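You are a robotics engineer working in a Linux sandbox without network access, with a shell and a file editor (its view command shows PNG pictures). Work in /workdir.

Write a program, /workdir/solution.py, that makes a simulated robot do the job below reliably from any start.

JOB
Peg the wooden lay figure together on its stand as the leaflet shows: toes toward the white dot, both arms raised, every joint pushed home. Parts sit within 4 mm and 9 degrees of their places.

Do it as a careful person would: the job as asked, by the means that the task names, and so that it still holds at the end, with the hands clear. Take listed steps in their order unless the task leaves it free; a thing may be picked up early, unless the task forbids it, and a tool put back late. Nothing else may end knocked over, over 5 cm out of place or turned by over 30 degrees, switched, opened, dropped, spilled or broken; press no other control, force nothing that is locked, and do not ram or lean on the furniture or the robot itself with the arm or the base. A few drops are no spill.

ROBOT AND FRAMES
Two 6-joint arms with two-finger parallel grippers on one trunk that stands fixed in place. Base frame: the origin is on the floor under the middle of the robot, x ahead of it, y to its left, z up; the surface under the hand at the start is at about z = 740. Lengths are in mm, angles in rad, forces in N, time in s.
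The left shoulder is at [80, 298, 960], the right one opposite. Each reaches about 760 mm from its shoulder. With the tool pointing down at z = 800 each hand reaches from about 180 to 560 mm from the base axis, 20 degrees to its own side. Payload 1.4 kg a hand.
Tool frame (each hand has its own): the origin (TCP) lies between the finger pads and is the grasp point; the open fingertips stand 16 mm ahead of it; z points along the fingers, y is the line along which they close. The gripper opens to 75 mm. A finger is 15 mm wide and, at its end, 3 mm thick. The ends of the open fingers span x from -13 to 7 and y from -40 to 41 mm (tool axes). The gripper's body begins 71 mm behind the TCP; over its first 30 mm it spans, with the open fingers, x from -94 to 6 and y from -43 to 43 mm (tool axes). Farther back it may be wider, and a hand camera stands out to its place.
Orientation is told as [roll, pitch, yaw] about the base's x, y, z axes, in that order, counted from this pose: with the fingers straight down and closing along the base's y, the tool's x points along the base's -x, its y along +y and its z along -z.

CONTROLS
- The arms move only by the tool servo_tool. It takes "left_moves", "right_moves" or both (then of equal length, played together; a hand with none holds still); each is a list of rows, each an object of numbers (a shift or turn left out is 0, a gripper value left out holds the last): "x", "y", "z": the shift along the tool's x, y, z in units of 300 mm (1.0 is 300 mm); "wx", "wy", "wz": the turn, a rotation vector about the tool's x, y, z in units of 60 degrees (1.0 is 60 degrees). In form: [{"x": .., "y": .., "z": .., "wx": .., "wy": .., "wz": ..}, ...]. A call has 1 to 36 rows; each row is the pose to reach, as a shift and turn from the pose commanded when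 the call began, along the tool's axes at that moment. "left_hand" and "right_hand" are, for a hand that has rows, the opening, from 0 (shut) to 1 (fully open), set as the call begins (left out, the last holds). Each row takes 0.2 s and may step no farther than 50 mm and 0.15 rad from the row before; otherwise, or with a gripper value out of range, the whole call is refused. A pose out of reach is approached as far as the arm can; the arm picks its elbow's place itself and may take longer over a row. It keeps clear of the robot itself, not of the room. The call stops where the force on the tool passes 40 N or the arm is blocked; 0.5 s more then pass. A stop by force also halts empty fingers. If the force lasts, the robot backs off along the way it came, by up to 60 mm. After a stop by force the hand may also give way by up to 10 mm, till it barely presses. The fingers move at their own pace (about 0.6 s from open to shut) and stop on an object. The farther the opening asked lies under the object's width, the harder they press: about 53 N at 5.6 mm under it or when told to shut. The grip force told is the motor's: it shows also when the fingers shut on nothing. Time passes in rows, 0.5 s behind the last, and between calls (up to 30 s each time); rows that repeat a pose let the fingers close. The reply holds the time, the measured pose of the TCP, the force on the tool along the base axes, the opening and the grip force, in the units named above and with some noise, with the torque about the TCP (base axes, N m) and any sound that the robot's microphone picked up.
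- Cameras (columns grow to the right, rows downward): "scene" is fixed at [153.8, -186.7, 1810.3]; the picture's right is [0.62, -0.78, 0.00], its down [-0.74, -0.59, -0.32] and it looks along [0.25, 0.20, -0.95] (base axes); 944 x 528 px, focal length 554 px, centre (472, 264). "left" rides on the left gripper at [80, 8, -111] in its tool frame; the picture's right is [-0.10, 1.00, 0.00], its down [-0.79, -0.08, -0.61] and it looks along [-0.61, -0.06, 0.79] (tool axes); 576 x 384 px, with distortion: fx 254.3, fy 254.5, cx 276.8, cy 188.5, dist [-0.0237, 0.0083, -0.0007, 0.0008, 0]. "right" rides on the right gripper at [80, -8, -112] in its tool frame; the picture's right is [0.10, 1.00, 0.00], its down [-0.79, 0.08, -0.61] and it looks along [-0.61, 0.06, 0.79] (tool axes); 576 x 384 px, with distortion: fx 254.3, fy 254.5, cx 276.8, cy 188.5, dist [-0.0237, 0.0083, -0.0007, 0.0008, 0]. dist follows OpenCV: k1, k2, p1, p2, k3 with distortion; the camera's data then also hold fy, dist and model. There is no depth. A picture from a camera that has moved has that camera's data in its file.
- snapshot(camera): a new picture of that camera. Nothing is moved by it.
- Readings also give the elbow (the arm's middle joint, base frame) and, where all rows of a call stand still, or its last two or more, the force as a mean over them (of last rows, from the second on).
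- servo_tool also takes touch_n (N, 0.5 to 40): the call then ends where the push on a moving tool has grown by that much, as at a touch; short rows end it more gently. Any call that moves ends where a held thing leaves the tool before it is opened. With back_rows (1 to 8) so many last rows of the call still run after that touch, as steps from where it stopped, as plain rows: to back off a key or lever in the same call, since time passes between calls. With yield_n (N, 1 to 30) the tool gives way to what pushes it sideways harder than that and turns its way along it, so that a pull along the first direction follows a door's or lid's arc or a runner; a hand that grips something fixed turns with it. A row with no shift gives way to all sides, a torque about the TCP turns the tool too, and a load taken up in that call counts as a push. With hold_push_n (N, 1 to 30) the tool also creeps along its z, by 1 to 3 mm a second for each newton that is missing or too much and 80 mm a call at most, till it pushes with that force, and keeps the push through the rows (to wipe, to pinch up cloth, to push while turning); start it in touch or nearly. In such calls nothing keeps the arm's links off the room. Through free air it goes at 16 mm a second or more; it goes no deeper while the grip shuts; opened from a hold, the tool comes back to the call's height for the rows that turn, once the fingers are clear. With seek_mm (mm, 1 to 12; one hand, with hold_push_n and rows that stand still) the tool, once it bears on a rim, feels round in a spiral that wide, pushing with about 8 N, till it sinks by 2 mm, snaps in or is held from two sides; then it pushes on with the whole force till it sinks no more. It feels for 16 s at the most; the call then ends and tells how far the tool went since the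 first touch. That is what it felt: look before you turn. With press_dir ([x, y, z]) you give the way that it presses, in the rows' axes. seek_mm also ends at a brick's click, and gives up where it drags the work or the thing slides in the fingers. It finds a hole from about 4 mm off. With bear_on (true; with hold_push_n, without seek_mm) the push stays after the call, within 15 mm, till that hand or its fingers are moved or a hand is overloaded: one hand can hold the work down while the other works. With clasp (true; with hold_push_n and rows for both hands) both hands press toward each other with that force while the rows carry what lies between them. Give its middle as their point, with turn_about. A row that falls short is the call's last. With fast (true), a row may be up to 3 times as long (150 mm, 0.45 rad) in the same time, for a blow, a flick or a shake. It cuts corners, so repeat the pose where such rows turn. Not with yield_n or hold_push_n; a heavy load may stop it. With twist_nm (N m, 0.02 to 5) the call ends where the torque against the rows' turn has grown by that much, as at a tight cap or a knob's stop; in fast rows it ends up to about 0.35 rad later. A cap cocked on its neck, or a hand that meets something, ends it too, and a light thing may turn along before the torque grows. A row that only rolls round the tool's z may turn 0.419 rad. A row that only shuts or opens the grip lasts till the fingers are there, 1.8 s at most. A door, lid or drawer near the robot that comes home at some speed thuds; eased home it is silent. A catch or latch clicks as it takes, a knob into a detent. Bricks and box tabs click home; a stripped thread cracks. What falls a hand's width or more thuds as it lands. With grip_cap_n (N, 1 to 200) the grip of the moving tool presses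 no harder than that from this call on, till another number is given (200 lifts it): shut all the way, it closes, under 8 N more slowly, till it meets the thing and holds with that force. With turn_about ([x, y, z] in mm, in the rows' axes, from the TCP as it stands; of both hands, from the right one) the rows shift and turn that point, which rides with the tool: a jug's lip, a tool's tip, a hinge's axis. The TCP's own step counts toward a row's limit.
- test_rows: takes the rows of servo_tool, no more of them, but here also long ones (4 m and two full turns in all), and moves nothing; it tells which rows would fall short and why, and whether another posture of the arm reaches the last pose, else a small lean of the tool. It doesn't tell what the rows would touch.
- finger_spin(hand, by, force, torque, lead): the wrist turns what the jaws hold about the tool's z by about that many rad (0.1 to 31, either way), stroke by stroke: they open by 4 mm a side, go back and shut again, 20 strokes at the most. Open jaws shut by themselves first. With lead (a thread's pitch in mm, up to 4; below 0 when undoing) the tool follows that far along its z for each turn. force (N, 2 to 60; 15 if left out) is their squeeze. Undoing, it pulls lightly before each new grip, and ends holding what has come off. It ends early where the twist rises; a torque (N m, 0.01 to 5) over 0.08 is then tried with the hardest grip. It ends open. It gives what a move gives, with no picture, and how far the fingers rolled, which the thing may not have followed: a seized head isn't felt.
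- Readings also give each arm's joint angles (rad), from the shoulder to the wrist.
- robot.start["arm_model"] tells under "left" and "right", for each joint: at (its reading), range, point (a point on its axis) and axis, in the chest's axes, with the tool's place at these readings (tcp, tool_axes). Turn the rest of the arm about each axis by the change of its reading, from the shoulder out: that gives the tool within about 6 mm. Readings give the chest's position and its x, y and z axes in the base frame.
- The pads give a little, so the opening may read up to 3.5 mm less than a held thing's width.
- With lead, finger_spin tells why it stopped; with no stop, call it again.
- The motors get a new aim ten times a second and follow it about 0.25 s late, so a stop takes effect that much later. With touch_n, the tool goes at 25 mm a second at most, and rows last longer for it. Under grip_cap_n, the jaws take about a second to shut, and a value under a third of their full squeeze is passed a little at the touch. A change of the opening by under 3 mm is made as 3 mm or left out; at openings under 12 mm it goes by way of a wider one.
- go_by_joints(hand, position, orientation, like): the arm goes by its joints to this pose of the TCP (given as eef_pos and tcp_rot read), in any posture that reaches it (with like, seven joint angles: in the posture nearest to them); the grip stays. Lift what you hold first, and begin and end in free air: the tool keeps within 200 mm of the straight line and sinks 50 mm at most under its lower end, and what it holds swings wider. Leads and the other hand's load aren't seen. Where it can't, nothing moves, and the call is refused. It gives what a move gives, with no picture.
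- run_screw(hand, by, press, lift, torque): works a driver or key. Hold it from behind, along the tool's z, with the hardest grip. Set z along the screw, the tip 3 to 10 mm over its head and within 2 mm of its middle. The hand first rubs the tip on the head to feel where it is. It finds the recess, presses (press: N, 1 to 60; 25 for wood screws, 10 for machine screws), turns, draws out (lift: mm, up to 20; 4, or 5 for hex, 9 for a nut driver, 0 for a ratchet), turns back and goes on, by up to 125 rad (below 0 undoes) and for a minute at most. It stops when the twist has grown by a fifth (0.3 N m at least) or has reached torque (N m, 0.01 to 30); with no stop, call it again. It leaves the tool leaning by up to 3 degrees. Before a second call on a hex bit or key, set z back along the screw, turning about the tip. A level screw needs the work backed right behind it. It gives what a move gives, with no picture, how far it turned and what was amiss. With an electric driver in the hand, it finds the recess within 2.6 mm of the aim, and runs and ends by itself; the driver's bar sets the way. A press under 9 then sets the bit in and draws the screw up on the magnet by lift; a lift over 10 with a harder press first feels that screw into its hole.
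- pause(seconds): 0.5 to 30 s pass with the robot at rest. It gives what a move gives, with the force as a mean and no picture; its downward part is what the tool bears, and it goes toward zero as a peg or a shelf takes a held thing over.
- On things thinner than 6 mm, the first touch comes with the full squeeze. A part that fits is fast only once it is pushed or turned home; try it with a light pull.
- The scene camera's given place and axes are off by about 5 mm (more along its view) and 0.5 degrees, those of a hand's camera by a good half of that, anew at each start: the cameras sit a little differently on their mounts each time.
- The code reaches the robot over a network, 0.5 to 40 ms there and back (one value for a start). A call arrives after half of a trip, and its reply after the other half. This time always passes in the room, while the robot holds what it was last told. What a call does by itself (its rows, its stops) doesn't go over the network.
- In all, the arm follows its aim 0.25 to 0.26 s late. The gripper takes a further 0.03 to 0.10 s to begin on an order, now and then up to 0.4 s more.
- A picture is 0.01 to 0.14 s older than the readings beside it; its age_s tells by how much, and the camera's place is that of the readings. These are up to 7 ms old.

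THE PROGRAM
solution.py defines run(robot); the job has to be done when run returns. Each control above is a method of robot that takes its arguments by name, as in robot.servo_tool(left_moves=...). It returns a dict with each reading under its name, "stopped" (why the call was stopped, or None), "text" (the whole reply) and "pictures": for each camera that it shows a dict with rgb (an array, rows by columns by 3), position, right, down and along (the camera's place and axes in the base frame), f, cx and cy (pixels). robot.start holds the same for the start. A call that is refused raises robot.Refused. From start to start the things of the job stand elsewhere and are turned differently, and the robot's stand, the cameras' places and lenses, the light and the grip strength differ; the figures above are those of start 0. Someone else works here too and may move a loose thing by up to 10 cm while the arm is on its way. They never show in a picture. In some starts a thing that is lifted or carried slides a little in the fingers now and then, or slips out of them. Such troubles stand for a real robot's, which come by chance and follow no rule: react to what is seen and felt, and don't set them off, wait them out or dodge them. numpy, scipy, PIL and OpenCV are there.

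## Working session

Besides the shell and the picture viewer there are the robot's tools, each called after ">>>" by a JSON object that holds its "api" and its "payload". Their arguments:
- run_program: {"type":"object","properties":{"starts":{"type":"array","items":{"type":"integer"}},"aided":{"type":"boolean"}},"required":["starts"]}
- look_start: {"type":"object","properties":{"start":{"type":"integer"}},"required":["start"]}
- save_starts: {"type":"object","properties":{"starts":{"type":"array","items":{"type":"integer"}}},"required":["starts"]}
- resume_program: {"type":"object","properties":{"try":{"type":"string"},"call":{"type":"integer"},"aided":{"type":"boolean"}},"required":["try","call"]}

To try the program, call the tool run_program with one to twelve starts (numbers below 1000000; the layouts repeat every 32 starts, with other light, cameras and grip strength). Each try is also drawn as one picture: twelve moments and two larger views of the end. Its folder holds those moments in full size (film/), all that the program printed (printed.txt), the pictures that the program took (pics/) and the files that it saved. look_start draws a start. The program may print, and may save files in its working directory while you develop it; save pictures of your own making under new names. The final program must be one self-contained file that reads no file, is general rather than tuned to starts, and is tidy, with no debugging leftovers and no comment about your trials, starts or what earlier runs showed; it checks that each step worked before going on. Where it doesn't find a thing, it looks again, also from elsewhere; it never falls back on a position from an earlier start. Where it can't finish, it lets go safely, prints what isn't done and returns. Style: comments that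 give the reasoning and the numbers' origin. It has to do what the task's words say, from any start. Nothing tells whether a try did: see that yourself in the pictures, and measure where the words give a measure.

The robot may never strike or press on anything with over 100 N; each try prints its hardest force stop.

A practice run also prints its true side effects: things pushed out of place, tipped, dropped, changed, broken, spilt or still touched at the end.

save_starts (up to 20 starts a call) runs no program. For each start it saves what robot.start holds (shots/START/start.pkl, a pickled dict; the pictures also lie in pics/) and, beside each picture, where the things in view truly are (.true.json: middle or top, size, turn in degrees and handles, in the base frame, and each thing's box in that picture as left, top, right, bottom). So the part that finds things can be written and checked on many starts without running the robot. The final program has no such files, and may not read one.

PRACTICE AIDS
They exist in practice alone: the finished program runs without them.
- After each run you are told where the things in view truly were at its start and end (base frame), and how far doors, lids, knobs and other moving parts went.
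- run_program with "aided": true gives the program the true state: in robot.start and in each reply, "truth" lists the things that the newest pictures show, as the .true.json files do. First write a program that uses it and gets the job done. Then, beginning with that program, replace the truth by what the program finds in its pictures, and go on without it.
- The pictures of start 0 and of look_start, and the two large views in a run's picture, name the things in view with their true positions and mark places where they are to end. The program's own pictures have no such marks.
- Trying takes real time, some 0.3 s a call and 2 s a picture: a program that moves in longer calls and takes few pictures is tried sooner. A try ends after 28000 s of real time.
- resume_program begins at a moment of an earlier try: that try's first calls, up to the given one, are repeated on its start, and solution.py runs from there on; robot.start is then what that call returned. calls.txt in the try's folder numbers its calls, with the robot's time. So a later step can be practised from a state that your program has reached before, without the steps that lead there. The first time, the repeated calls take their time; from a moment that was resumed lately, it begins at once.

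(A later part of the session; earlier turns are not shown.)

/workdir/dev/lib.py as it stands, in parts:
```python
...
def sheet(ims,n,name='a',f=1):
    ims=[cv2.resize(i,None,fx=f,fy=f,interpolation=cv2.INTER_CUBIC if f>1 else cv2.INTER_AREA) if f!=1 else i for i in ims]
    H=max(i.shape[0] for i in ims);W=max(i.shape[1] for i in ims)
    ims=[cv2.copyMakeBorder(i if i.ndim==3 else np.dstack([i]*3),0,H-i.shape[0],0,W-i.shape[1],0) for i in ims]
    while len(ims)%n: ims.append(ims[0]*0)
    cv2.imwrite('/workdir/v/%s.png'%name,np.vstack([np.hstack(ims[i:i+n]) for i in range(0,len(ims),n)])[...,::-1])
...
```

```bash
cd /workdir; sed -n 71,400p runs/010_start0/out.txt | sed 's/np.float64//g; s/ slip \[[^]]*\]//; s/  */ /g; s/None \[\]//' | awk '/^ e /{printf " =>%s\n",$0;next} /^ [zF] /{sub(/read \[[^]]*\]/,""); printf "%s",$0;next} {print}' | cut -c1-170 | head -90; cat > /tmp/a.py <<'E'
exec(open('/workdir/dev/lib.py').read())
sheet([cv2.imread('runs/010_start0/%s.jpg'%n)[150:750,326:826,::-1] for n in ('01_hover','01_push12','01_push25','01_done','03_hover','03_push25','05_push25','06_hover')],4,'a',.75)
E
rm v/a.png; python3 /tmp/a.py
```

```text
 hold [ 0.67 1.03 -0.87 2.11 -0.66 2.12] 0.8837209302325582 81 [0.65 0.57 0.09 0.83 0.93 3.27]
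 => e [-3.29 8.29 25.12 2.81 0.7 0.74] cam [-0.38 0.61 1.3 -0.25 0.08 -0.12] 0.85 [(0.13), (0.85)]
 => e [ 1.61 3.33 19.03 1.16 -0.15 0.55] cam [-0.11 -0.46 -0.33 0. -0.07 0.16] 0.85 [(0.27), (0.83)]
 => e [ 2.38 -0.65 14.66 -0.18 0.27 -0.21] cam [-0.08 -0.5 -0.13 -0. -0.04 0.15] 0.80 [(0.3), (0.84)]
 z 10  F [-1.3 -0.7 3. ]  => e [-3.77 0.32 11.63 1.88 -0.65 0. ] cam [ 0.97 -0.83 1.01 -0.21 -0.25 -0.37] 0.83 [(0.76), (0.76)]
 z 6  F [-3.5 -3. 2.6]  => e [-2.32 1.91 9.65 0.57 -0.4 -0.24] cam [ 0.36 0.49 -0.07 0.02 -0.03 -0.08] 0.82 [(0.86), (0.87)]
 F 4  F [2.2 2.3 1.9] 19.7  => e [-0.29 0.31 6.3 -0.27 -1.36 -1.72] cam [-0.09 0.16 -0.25 0.15 -0.03 -0.12] 0.84 [(0.84), (0.87)]
 F 8  F [3.9 4.1 4.2] 19.7  => e [ 0.5 0.05 3.87 -0.78 -1.12 -2.23] cam [-0.22 -0.9 0.68 -0.49 -0.03 0.18] 0.86 [(0.49), (0.88)]
 F 12  F [3.6 3.7 7.3] 19.7  => e [ 4.11 -4.41 -1.64 -1.51 -1.14 -2.41] cam [-0.32 -0.15 0.84 -0.52 0.02 0.28] 0.81 [(0.55), (0.8)]
 F 16  F [ 1.9 2.9 13.5] 19.6  => e [ 5.87 -5.94 -5.72 -1.83 -1.23 -2.59] cam [-0.77 0.06 0.33 -0.07 0.03 0.04] 0.79 [(0.38), (0.21)]
 F 20  F [ 2.9 4.9 15.4] 19.6  => e [ 7.31 -8.14 -8.55 -2.26 -1.3 -2.81] cam [-0.71 0.14 -0.27 -0.01 -0.06 -0.1 ] 0.78 [(0.21), (0.19)]
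 F 25  F [ 1.6 3. 23. ] 19.6  => e [ 7.56 -10.54 -11.44 -2.68 -0.42 -3.16] cam [-0.17 -0.31 -0.63 -0.07 -0.14 0.41] 0.81 [(0.15), (0.04)]
 F 0  F [-3.3 -2.8 -0.3] 19.6  => e [ 4.35 -0.84 3.8 0.17 0.87 -1.41] cam [-0.11 -0.21 -1.37 0.33 0.09 -0.08] 0.80 [(0.33), (0.88)]
 done [ 1.67 0.95 -1.34 -0.44 0.76 -0.74] 0.7901234567901234
 truth [('shin', [0.0, -19.0, 78.0], -65.0, 0)]
STEP 3 shin left cost 2.5 variant 1 pitch 52 plan 0.4s call 179
 pre [ 0.76 0.95 -0.07 -0.01 -0.01 -0.18] 0.8695652173913043 110
 at [ 0. -0.08 0.13 0.28 0.07 -0.11] 0.8376068376068376
 width 19.7 21.4 52.9
 hold [-1.01 0.1 -0.23 0.16 -0.03 -1.6 ] 0.9183673469387755 93 [0.5 0.09 0.07 0.14 1.14 3.31]
 => e [-1.34 -0.36 14.17 -0.09 0.86 -0.1 ] cam [-0.53 -0.73 -0.25 -0.1 0.11 -0.1 ] 0.92 [(0.91), (0.0)]
 => e [ 1.9 0.79 16.88 -0.42 0.62 0.25] cam [-0.48 -0.46 -0.09 -0.05 0.09 -0.06] 0.90 [(0.9), (0.0)]
 => e [-0.23 1.64 16.6 0.22 0.18 0.89] cam [-0.52 -0.38 -0.14 -0.04 0.09 -0.05] 0.93 [(0.85), (0.0)]
 z 10  F [-0.3 -0.5 1.9]  => e [ 0.28 1.18 11.47 0.7 0.65 -0.01] cam [-0.34 0.89 0.33 0.17 -0.08 0.02] 0.93 [(0.88), (0.0)]
 z 6  F [-4.1 -0.2 -0.7]  => e [ 1.03 -0.25 6.98 -0.01 0.3 0.33] cam [-0.15 0.87 0.89 0.17 -0.1 -0.01] 0.91 [(0.87), (0.0)]
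 z 2  F [-4.4 -0.9 -0.2]  => e [0.4 0.21 2.91 0.08 0.35 0.22] cam [-0.43 0.75 0.59 0.1 0.01 -0.01] 0.93 [(0.89), (0.0)]
 F 4  F [-1.9 -0.5 1.4] 19.7  => e [-0.18 0.02 1.59 0.21 1. 0.39] cam [-0.02 1. 0.68 0.05 -0.06 0.06] 0.91 [(0.77), (0.0)]
 F 8  F [ 0.6 -2.2 5. ] 19.7  => e [-1.84 0.01 -1.18 0.1 0.36 0.81] cam [-0.07 -0.77 0.23 -0.81 0.02 0.18] 0.90 [(0.52), (0.0)]
 F 12  F [-1.8 -2.1 11.6] 19.7  => e [-2.68 -0.09 -3.1 -0.49 0.59 0.46] cam [ 0.53 -0.15 0.09 -0.36 0.1 -0.29] 0.90 [(0.25), (0.0)]
 F 16  F [-1.8 -1.5 13.8] 19.7  => e [-4.23 -0.16 -3.88 -0.49 0.71 -0.54] cam [ 0.81 0.36 -0.31 -0.16 0.08 -0.04] 0.88 [(0.18), (0.0)]
 F 20  F [-1.5 -1.9 18.7] 19.7  => e [-4.99 -0.67 -5.11 -0.75 0.75 -0.93] cam [ 0.5 0.23 -0.35 -0.17 0.08 0.09] 0.90 [(0.13), (0.0)]
 F 25  F [-1.2 -0.9 22.6] 19.7  => e [-6.03 -2.18 -7.74 -1.31 0.93 -1.08] cam [ 0.51 -0.02 -0.42 -0.2 0.04 -0.05] 0.88 [(0.18), (0.0)]
 F 0  F [ 4. -0.6 1.1] 19.7  => e [-1.59 0.57 -0.14 -0.82 0.24 0.1 ] cam [-0.61 0.68 -0.5 0.4 0.1 -0.18] 0.91 [(0.34), (0.0)]
 done [ 1.38 -0.27 -0.28 -0.24 0.18 -0.1 ] 0.855072463768116
 truth [('shin', [0.0, 19.0, 78.0], -90.0, 0), ('shin', [0.0, -19.0, 78.0], -65.0, 0)]
STEP 4 thigh right cost 1.4 variant 0 pitch 45 plan 0.5s call 221
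 pre [-0.37 0.09 -0.16 -0.06 -0.05 0.04] 0.9338842975206612 116
 at [ 1.36 -2.01 -1.55 -0.17 0.15 -0.16] 0.9126984126984127
 width 24.8 26 53.3
 hold [ 2.14 1.49 -0.07 2.09 0.01 -1.94] 0.9494949494949495 94 [0.29 0.08 0.09 0.14 0.89 3.23]
 => e [-1.19 -0.1 16.01 0.28 0.39 -0.4 ] cam [ 0.16 -0.11 -0.11 0.01 -0.05 0.05] 0.92 [(0.91), (0.83)]
 => e [-1.55 0.67 11.8 0.25 0.33 -0.25] cam [ 0.3 -0.69 -0. -0.01 -0.08 0.17] 0.94 [(0.88), (0.82)]
 => e [-1.29 0.57 14.22 -0. 0.42 -0.07] cam [ 0.13 -0.35 -0.05 -0.02 -0.04 0.07] 0.94 [(0.91), (0.82)]
 z 10  F [ 1.1 -0.1 0.2]  => e [ 0.8 0.36 10.08 -0.39 -0.13 0.1 ] cam [ 0.36 0.37 0.66 -0.08 0.09 -0.12] 0.94 [(0.91), (0.82)]
 z 6  F [-2.1 -2.2 0.5]  => e [ 0.31 0.18 6.64 0.26 -0.01 -0.02] cam [-0.06 0.57 0.18 -0.06 -0.04 -0.01] 0.94 [(0.9), (0.8)]
 z 2  F [3.3 1.7 0.4]  => e [ 0.46 0.24 0.22 -0.54 -0.32 0.04] cam [ 0.2 -0.8 -0.02 0.1 0.02 0.01] 0.94 [(0.88), (0.79)]
 F 4  F [2.5 1.1 5.8] 24.8  => e [-0.49 0.27 0.09 -0.43 0.18 -0.22] cam [-0.52 0.94 0.52 -0.06 -0.03 -0.17] 0.93 [(0.88), (0.78)]
 F 8  F [-1.3 -0.4 7.2] 24.8  => e [-2.35 0.15 -0.18 -0.13 0.41 -0.16] cam [-1.05 0.88 -0.98 -0.46 0.01 -0.12] 0.92 [(0.84), (0.75)]
 F 12  F [-1.5 0.5 10.2] 24.8  => e [-4.03 0.46 -4.87 0.37 1.06 -0.61] cam [-0.35 -0.79 0.73 -0.09 -0.14 0.14] 0.92 [(0.49), (0.53)]
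 F 16  F [-1.7 -0.2 13.3] 24.8  => e [-7.2 1.4 -5.17 -0.25 1.07 -0.86] cam [-0.74 0.03 -0.95 -0.28 -0.19 -0.05] 0.94 [(0.45), (0.21)]
 F 20  F [ 0.6 0.6 18.5] 24.8  => e [-9.7 1.73 -6.54 -0.57 1.4 -0.8 ] cam [-1.19 0.8 -2.24 -0.15 -0.08 -0.11] 0.93 [(0.51), (0.06)]
 F 25  F [-1.1 0.5 23.9] 24.8  => e [-11. 3.51 -11.16 0.05 1.82 -0.82] cam [-0.32 -0.02 -0.72 -0.01 -0.17 0.23] 0.92 [(0.29), (0.17)]
 F 0  F [-3.5 -1.4 -0.6] 24.6  => e [-0.18 -0.18 2.59 -1.67 0.2 -0.01] cam [ 0.52 0.93 0.58 0.34 0.15 -0.46] 0.91 [(0.88), (0.81)]
 done [-0.02 0.15 0.34 -0.32 -0.6 0.7 ] 0.9438202247191011
 truth [('thigh', [-1.0, -20.0, 142.0], 79.0, 0)]
STEP 5 thigh left cost 0.6 variant 0 pitch 22 plan 0.1s call 261
 pre [-0.23 0.16 -0.04 0.09 -0.06 0.07] 0.91 95
 at [ 1.19 1.13 0.65 0.04 -0.3 -0.16] 0.943089430894309
 width 24.6 26 53.0
 hold [ 0.92 -0.96 1.27 -1.52 -0.69 2.3 ] 0.9431818181818182 83 [0.25 0.1 0.25 0.11 0.56 2.65]
 => e [-0.49 -0.84 14.9 0.08 -0.04 0.36] cam [-0.33 -0.61 0.15 -0.02 0.05 -0.14] 0.85 [(0.79), (0.0)]
 => e [ 1.17 0.27 18.73 0.41 -0.11 0.3 ] cam [-0.31 -0.05 -0.12 0.01 0.05 -0.04] 0.88 [(0.77), (0.0)]
 => e [-0.01 0.66 16.96 -0.23 0.22 0.04] cam [-0.11 -0.12 -0.15 -0. 0.03 -0.04] 0.90 [(0.72), (0.0)]
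 z 10  F [-1.5 0. -0.9]  => e [-0.35 0.52 9.51 0.03 0.54 0.14] cam [-0.18 -0.34 -0.08 0.24 -0.04 -0.08] 0.87 [(0.76), (0.0)]
 z 6  F [ 4.6 -2.2 -0.6]  => e [-0.34 0.31 4.86 -0.11 0.33 -0.07] cam [-0.13 -0.64 -0.02 0.15 -0.08 -0.11] 0.86 [(0.72), (0.0)]
 z 2  F [ 4.5 -1.5 0. ]  => e [-0.26 0.18 1.76 0.04 0.42 0. ] cam [-0.27 -0.58 -0.21 0.17 -0.02 -0.07] 0.89 [(0.7), (0.0)]
 F 4  F [ 2.6 -1.6 2.7] 24.6  => e [-1.25 -0.1 0.86 -0.56 0.68 0.08] cam [ 0.55 0.03 -0.49 0.08 0.04 -0.04] 0.89 [(0.7), (0.0)]
 F 8  F [-3.1 0.9 3.2] 24.6  => e [-0.53 0.12 0.68 -0.58 0.59 0.01] cam [ 0.51 0.74 -0.47 -0.15 0.1 0.1 ] 0.84 [(0.74), (0.0)]
 F 12  F [-3.9 0.6 8.6] 24.6  => e [-0.4 0.2 -0.05 -0.49 0.76 0.03] cam [ 0.79 1.32 -0.64 -0.28 0.18 0.21] 0.89 [(0.7), (0.0)]
 F 16  F [ 1.8 -0.3 15.8] 24.6  => e [-2.19 -0.1 -2.32 -0.58 0.89 0.04] cam [ 0.94 0.37 -0.44 -0.06 0.07 0.15] 0.86 [(0.54), (0.0)]
 F 20  F [ 1. -0.7 19.2] 24.6  => e [-3.38 -0.54 -3.98 -0.64 0.87 0.08] cam [ 0.87 -0.42 0.24 -0.1 0.13 0.24] 0.79 [(0.46), (0.0)]
 F 25  F [-0.4 0.2 21.1] 24.6  => e [-4.98 -1.41 -5.79 -1.32 1.46 0.11] cam [ 0.73 -0.22 -0.14 -0.04 0.17 0.09] 0.69 [(0.07), (0.25)]
 F 0  F [-4.1 1.2 -1.1] 24.6  => e [0.51 2.35 3.93 0.08 0.45 0.19] cam [-0.91 0.01 0.13 0.1 0.23 -0.16] 0.87 [(0.63), (0.0)]
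 done [ 0.49 -0.12 0.94 -0.09 0.65 -0.52] 0.8524590163934426
 truth [('thigh', [0.0, 19.0, 142.0], -81.0, 0), ('thigh', [-1.0, -20.0, 142.0], 79.0, 0)]
STEP 6 pelvis left cost 2.8 variant 1 pitch -22 plan 0.4s call 303
 pre [ 0.03 0.06 -0.1 -0.01 -0.08 -0.06] 0.9469026548672567 108
 at [-0.86 -0.29 -1.29 0.07 -0.38 0.12] 0.9391891891891891
 width 35.1 36 53.3
 hold [ 0.86 -0.07 -0.34 0.21 -0.8 -0.11] 0.9217391304347826 110 [0.1 0.12 0.17 0.23 0.24 0.21]
 => e [-1. -0.3 24.38 -0.21 0.16 0.83] cam [-0. 0. 0. 0. 0. 0.] 0.92 [(0.0), (0.0)]
 => e [-0.74 -0.63 24.26 -0.13 0.23 0.18] cam [0. 0. 0. 0. 0. 0.] 0.95 [(0.0), (0.0)]
 => e [ 0.47 2.05 24.52 0.2 0.02 0.01] cam [0. 0. 0. 0. 0. 0.] 0.95 [(0.0), (0.0)]
 z 18  F [-2.6 1. -1.7]  => e [ 0.82 0.44 20.16 0.29 -0.13 -0.09] cam [0. 0. 0. 0. 0. 0.] 0.95 [(0.0), (0.0)]
 z 14  F [0.2 0.8 5.7]  => e [ 1.67 0.04 18.17 0.02 -0.65 -0.08] cam [-0. 0. -0. 0. 0. 0.] 0.95 [(0.0), (0.0)]
 F 4  F [-3.8 0.9 2.7] 35.1  => e [ 1.12 0.03 18.05 -0.21 -0.59 -0.03] cam [0. 0. 0. 0. 0. 0.] 0.95 [(0.0), (0.0)]
 F 8  F [-4. 1.1 5.5] 35.1  => e [ 0.6 -0.26 17.26 -0.7 -0.37 -0. ] cam [0. 0. 0. 0. 0. 0.] 0.95 [(0.0), (0.0)]
 F 12  F [ 0.2 0.6 12.7] 35.1  => e [-0.85 -0.28 16.21 -0.45 -0.26 0.1 ] cam [0. 0. 0. 0. 0. 0.] 0.95 [(0.0), (0.0)]
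 F 16  F [ 1.4 1. 18.3] 35.1  => e [-1.89 -0.3 15.37 -0.51 -0.18 0.21] cam [0. 0. 0. 0. 0. 0.] 0.95 [(0.0), (0.0)]
 F 20  F [-3. 1.6 19. ] 35.1  => e [-2.67 -0.86 14.25 -0.73 -0.06 0.29] cam [0. 0. 0. 0. 0. 0.] 0.95 [(0.0), (0.0)]
```

View /workdir/v/a.png

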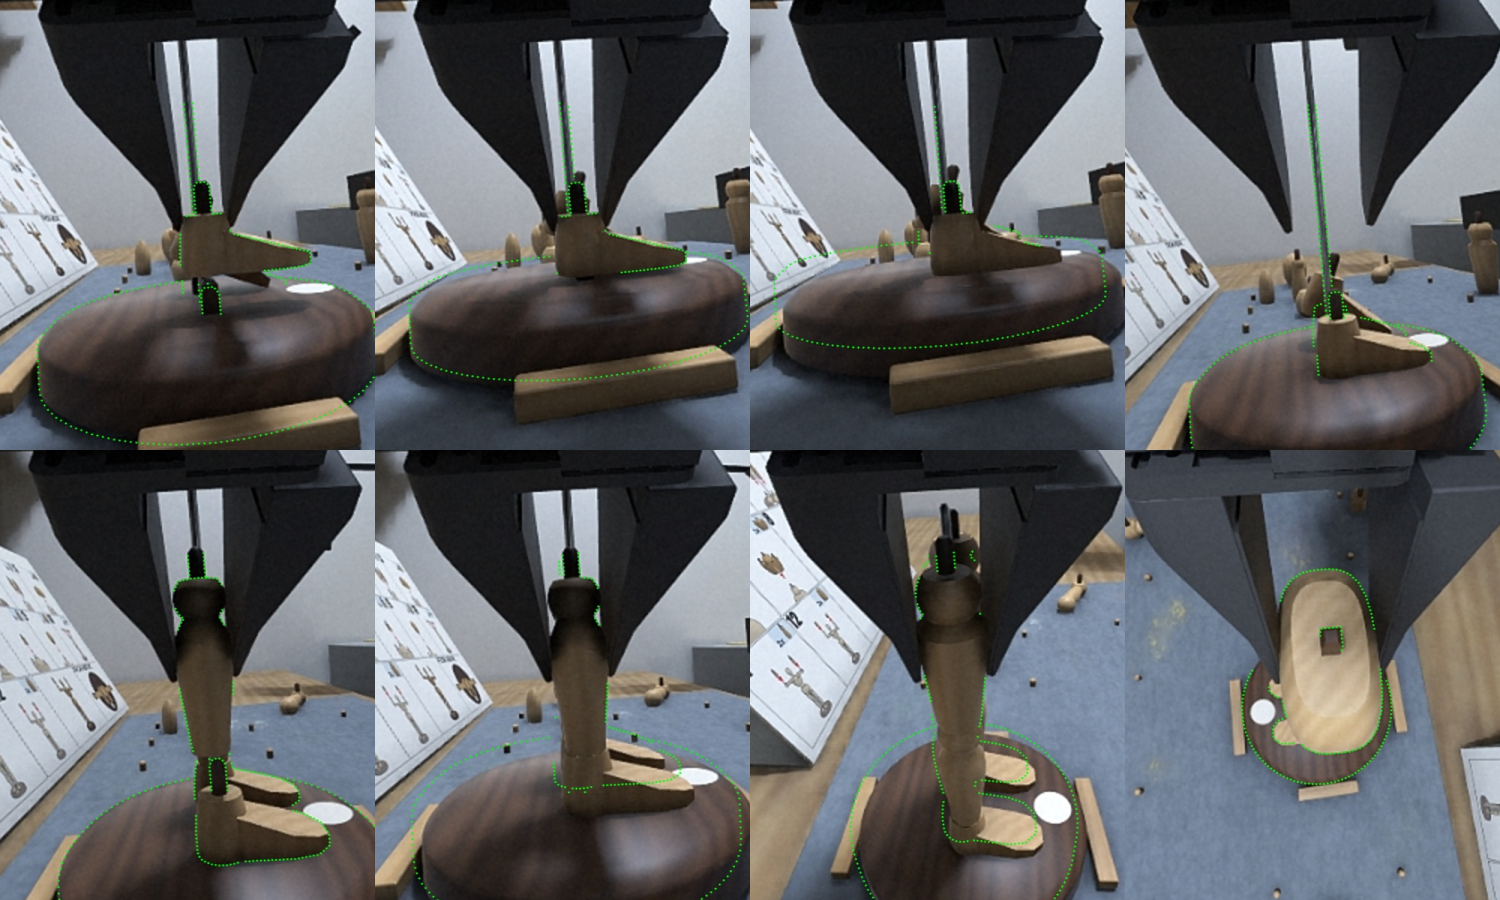

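```bash
cd /workdir; wc -l src/* dev/*; ls runs
```

```text
      25 src/s0_head.py
     159 src/s1_geom.py
      95 src/s2_view.py
     240 src/s3_calib.py
     158 src/s4_shapes.py
     107 src/s5_fit.py
     294 src/s6_hand.py
      91 src/s7_plan.py
     120 src/s8_bench.py
  126249 dev/D.pkl
       1 dev/P.npy
      15 dev/a2.py
      15 dev/b1.py
      56 dev/cal0.py
      51 dev/cal1.py
       6 dev/cal2.py
      28 dev/e1.py
      32 dev/e2.py
      32 dev/e3.py
      29 dev/e4.py
      29 dev/e5.py
     115 dev/e6.py
      62 dev/exp_base.py
      12 dev/f0.py
      41 dev/fing.py
      42 dev/kin.py
      39 dev/lib.py
       3 dev/mk.sh
      17 dev/offline.py
      20 dev/pinfit.py
      16 dev/rec.py
     137 dev/shape.pkl
     112 dev/shapefit.py
      12 dev/stiff.py
      21 dev/t3.py
      15 dev/t4.py
      17 dev/t5.py
      31 dev/vis0.py
      56 dev/xbase.py
  128600 total
002_start0
003_start0
003_start32
003_start64
004_start0
004_start64
005_start0
005_start3
006_start0
006_start3
007_start0
007_start3
008_start0
009_start0
010_start0
```

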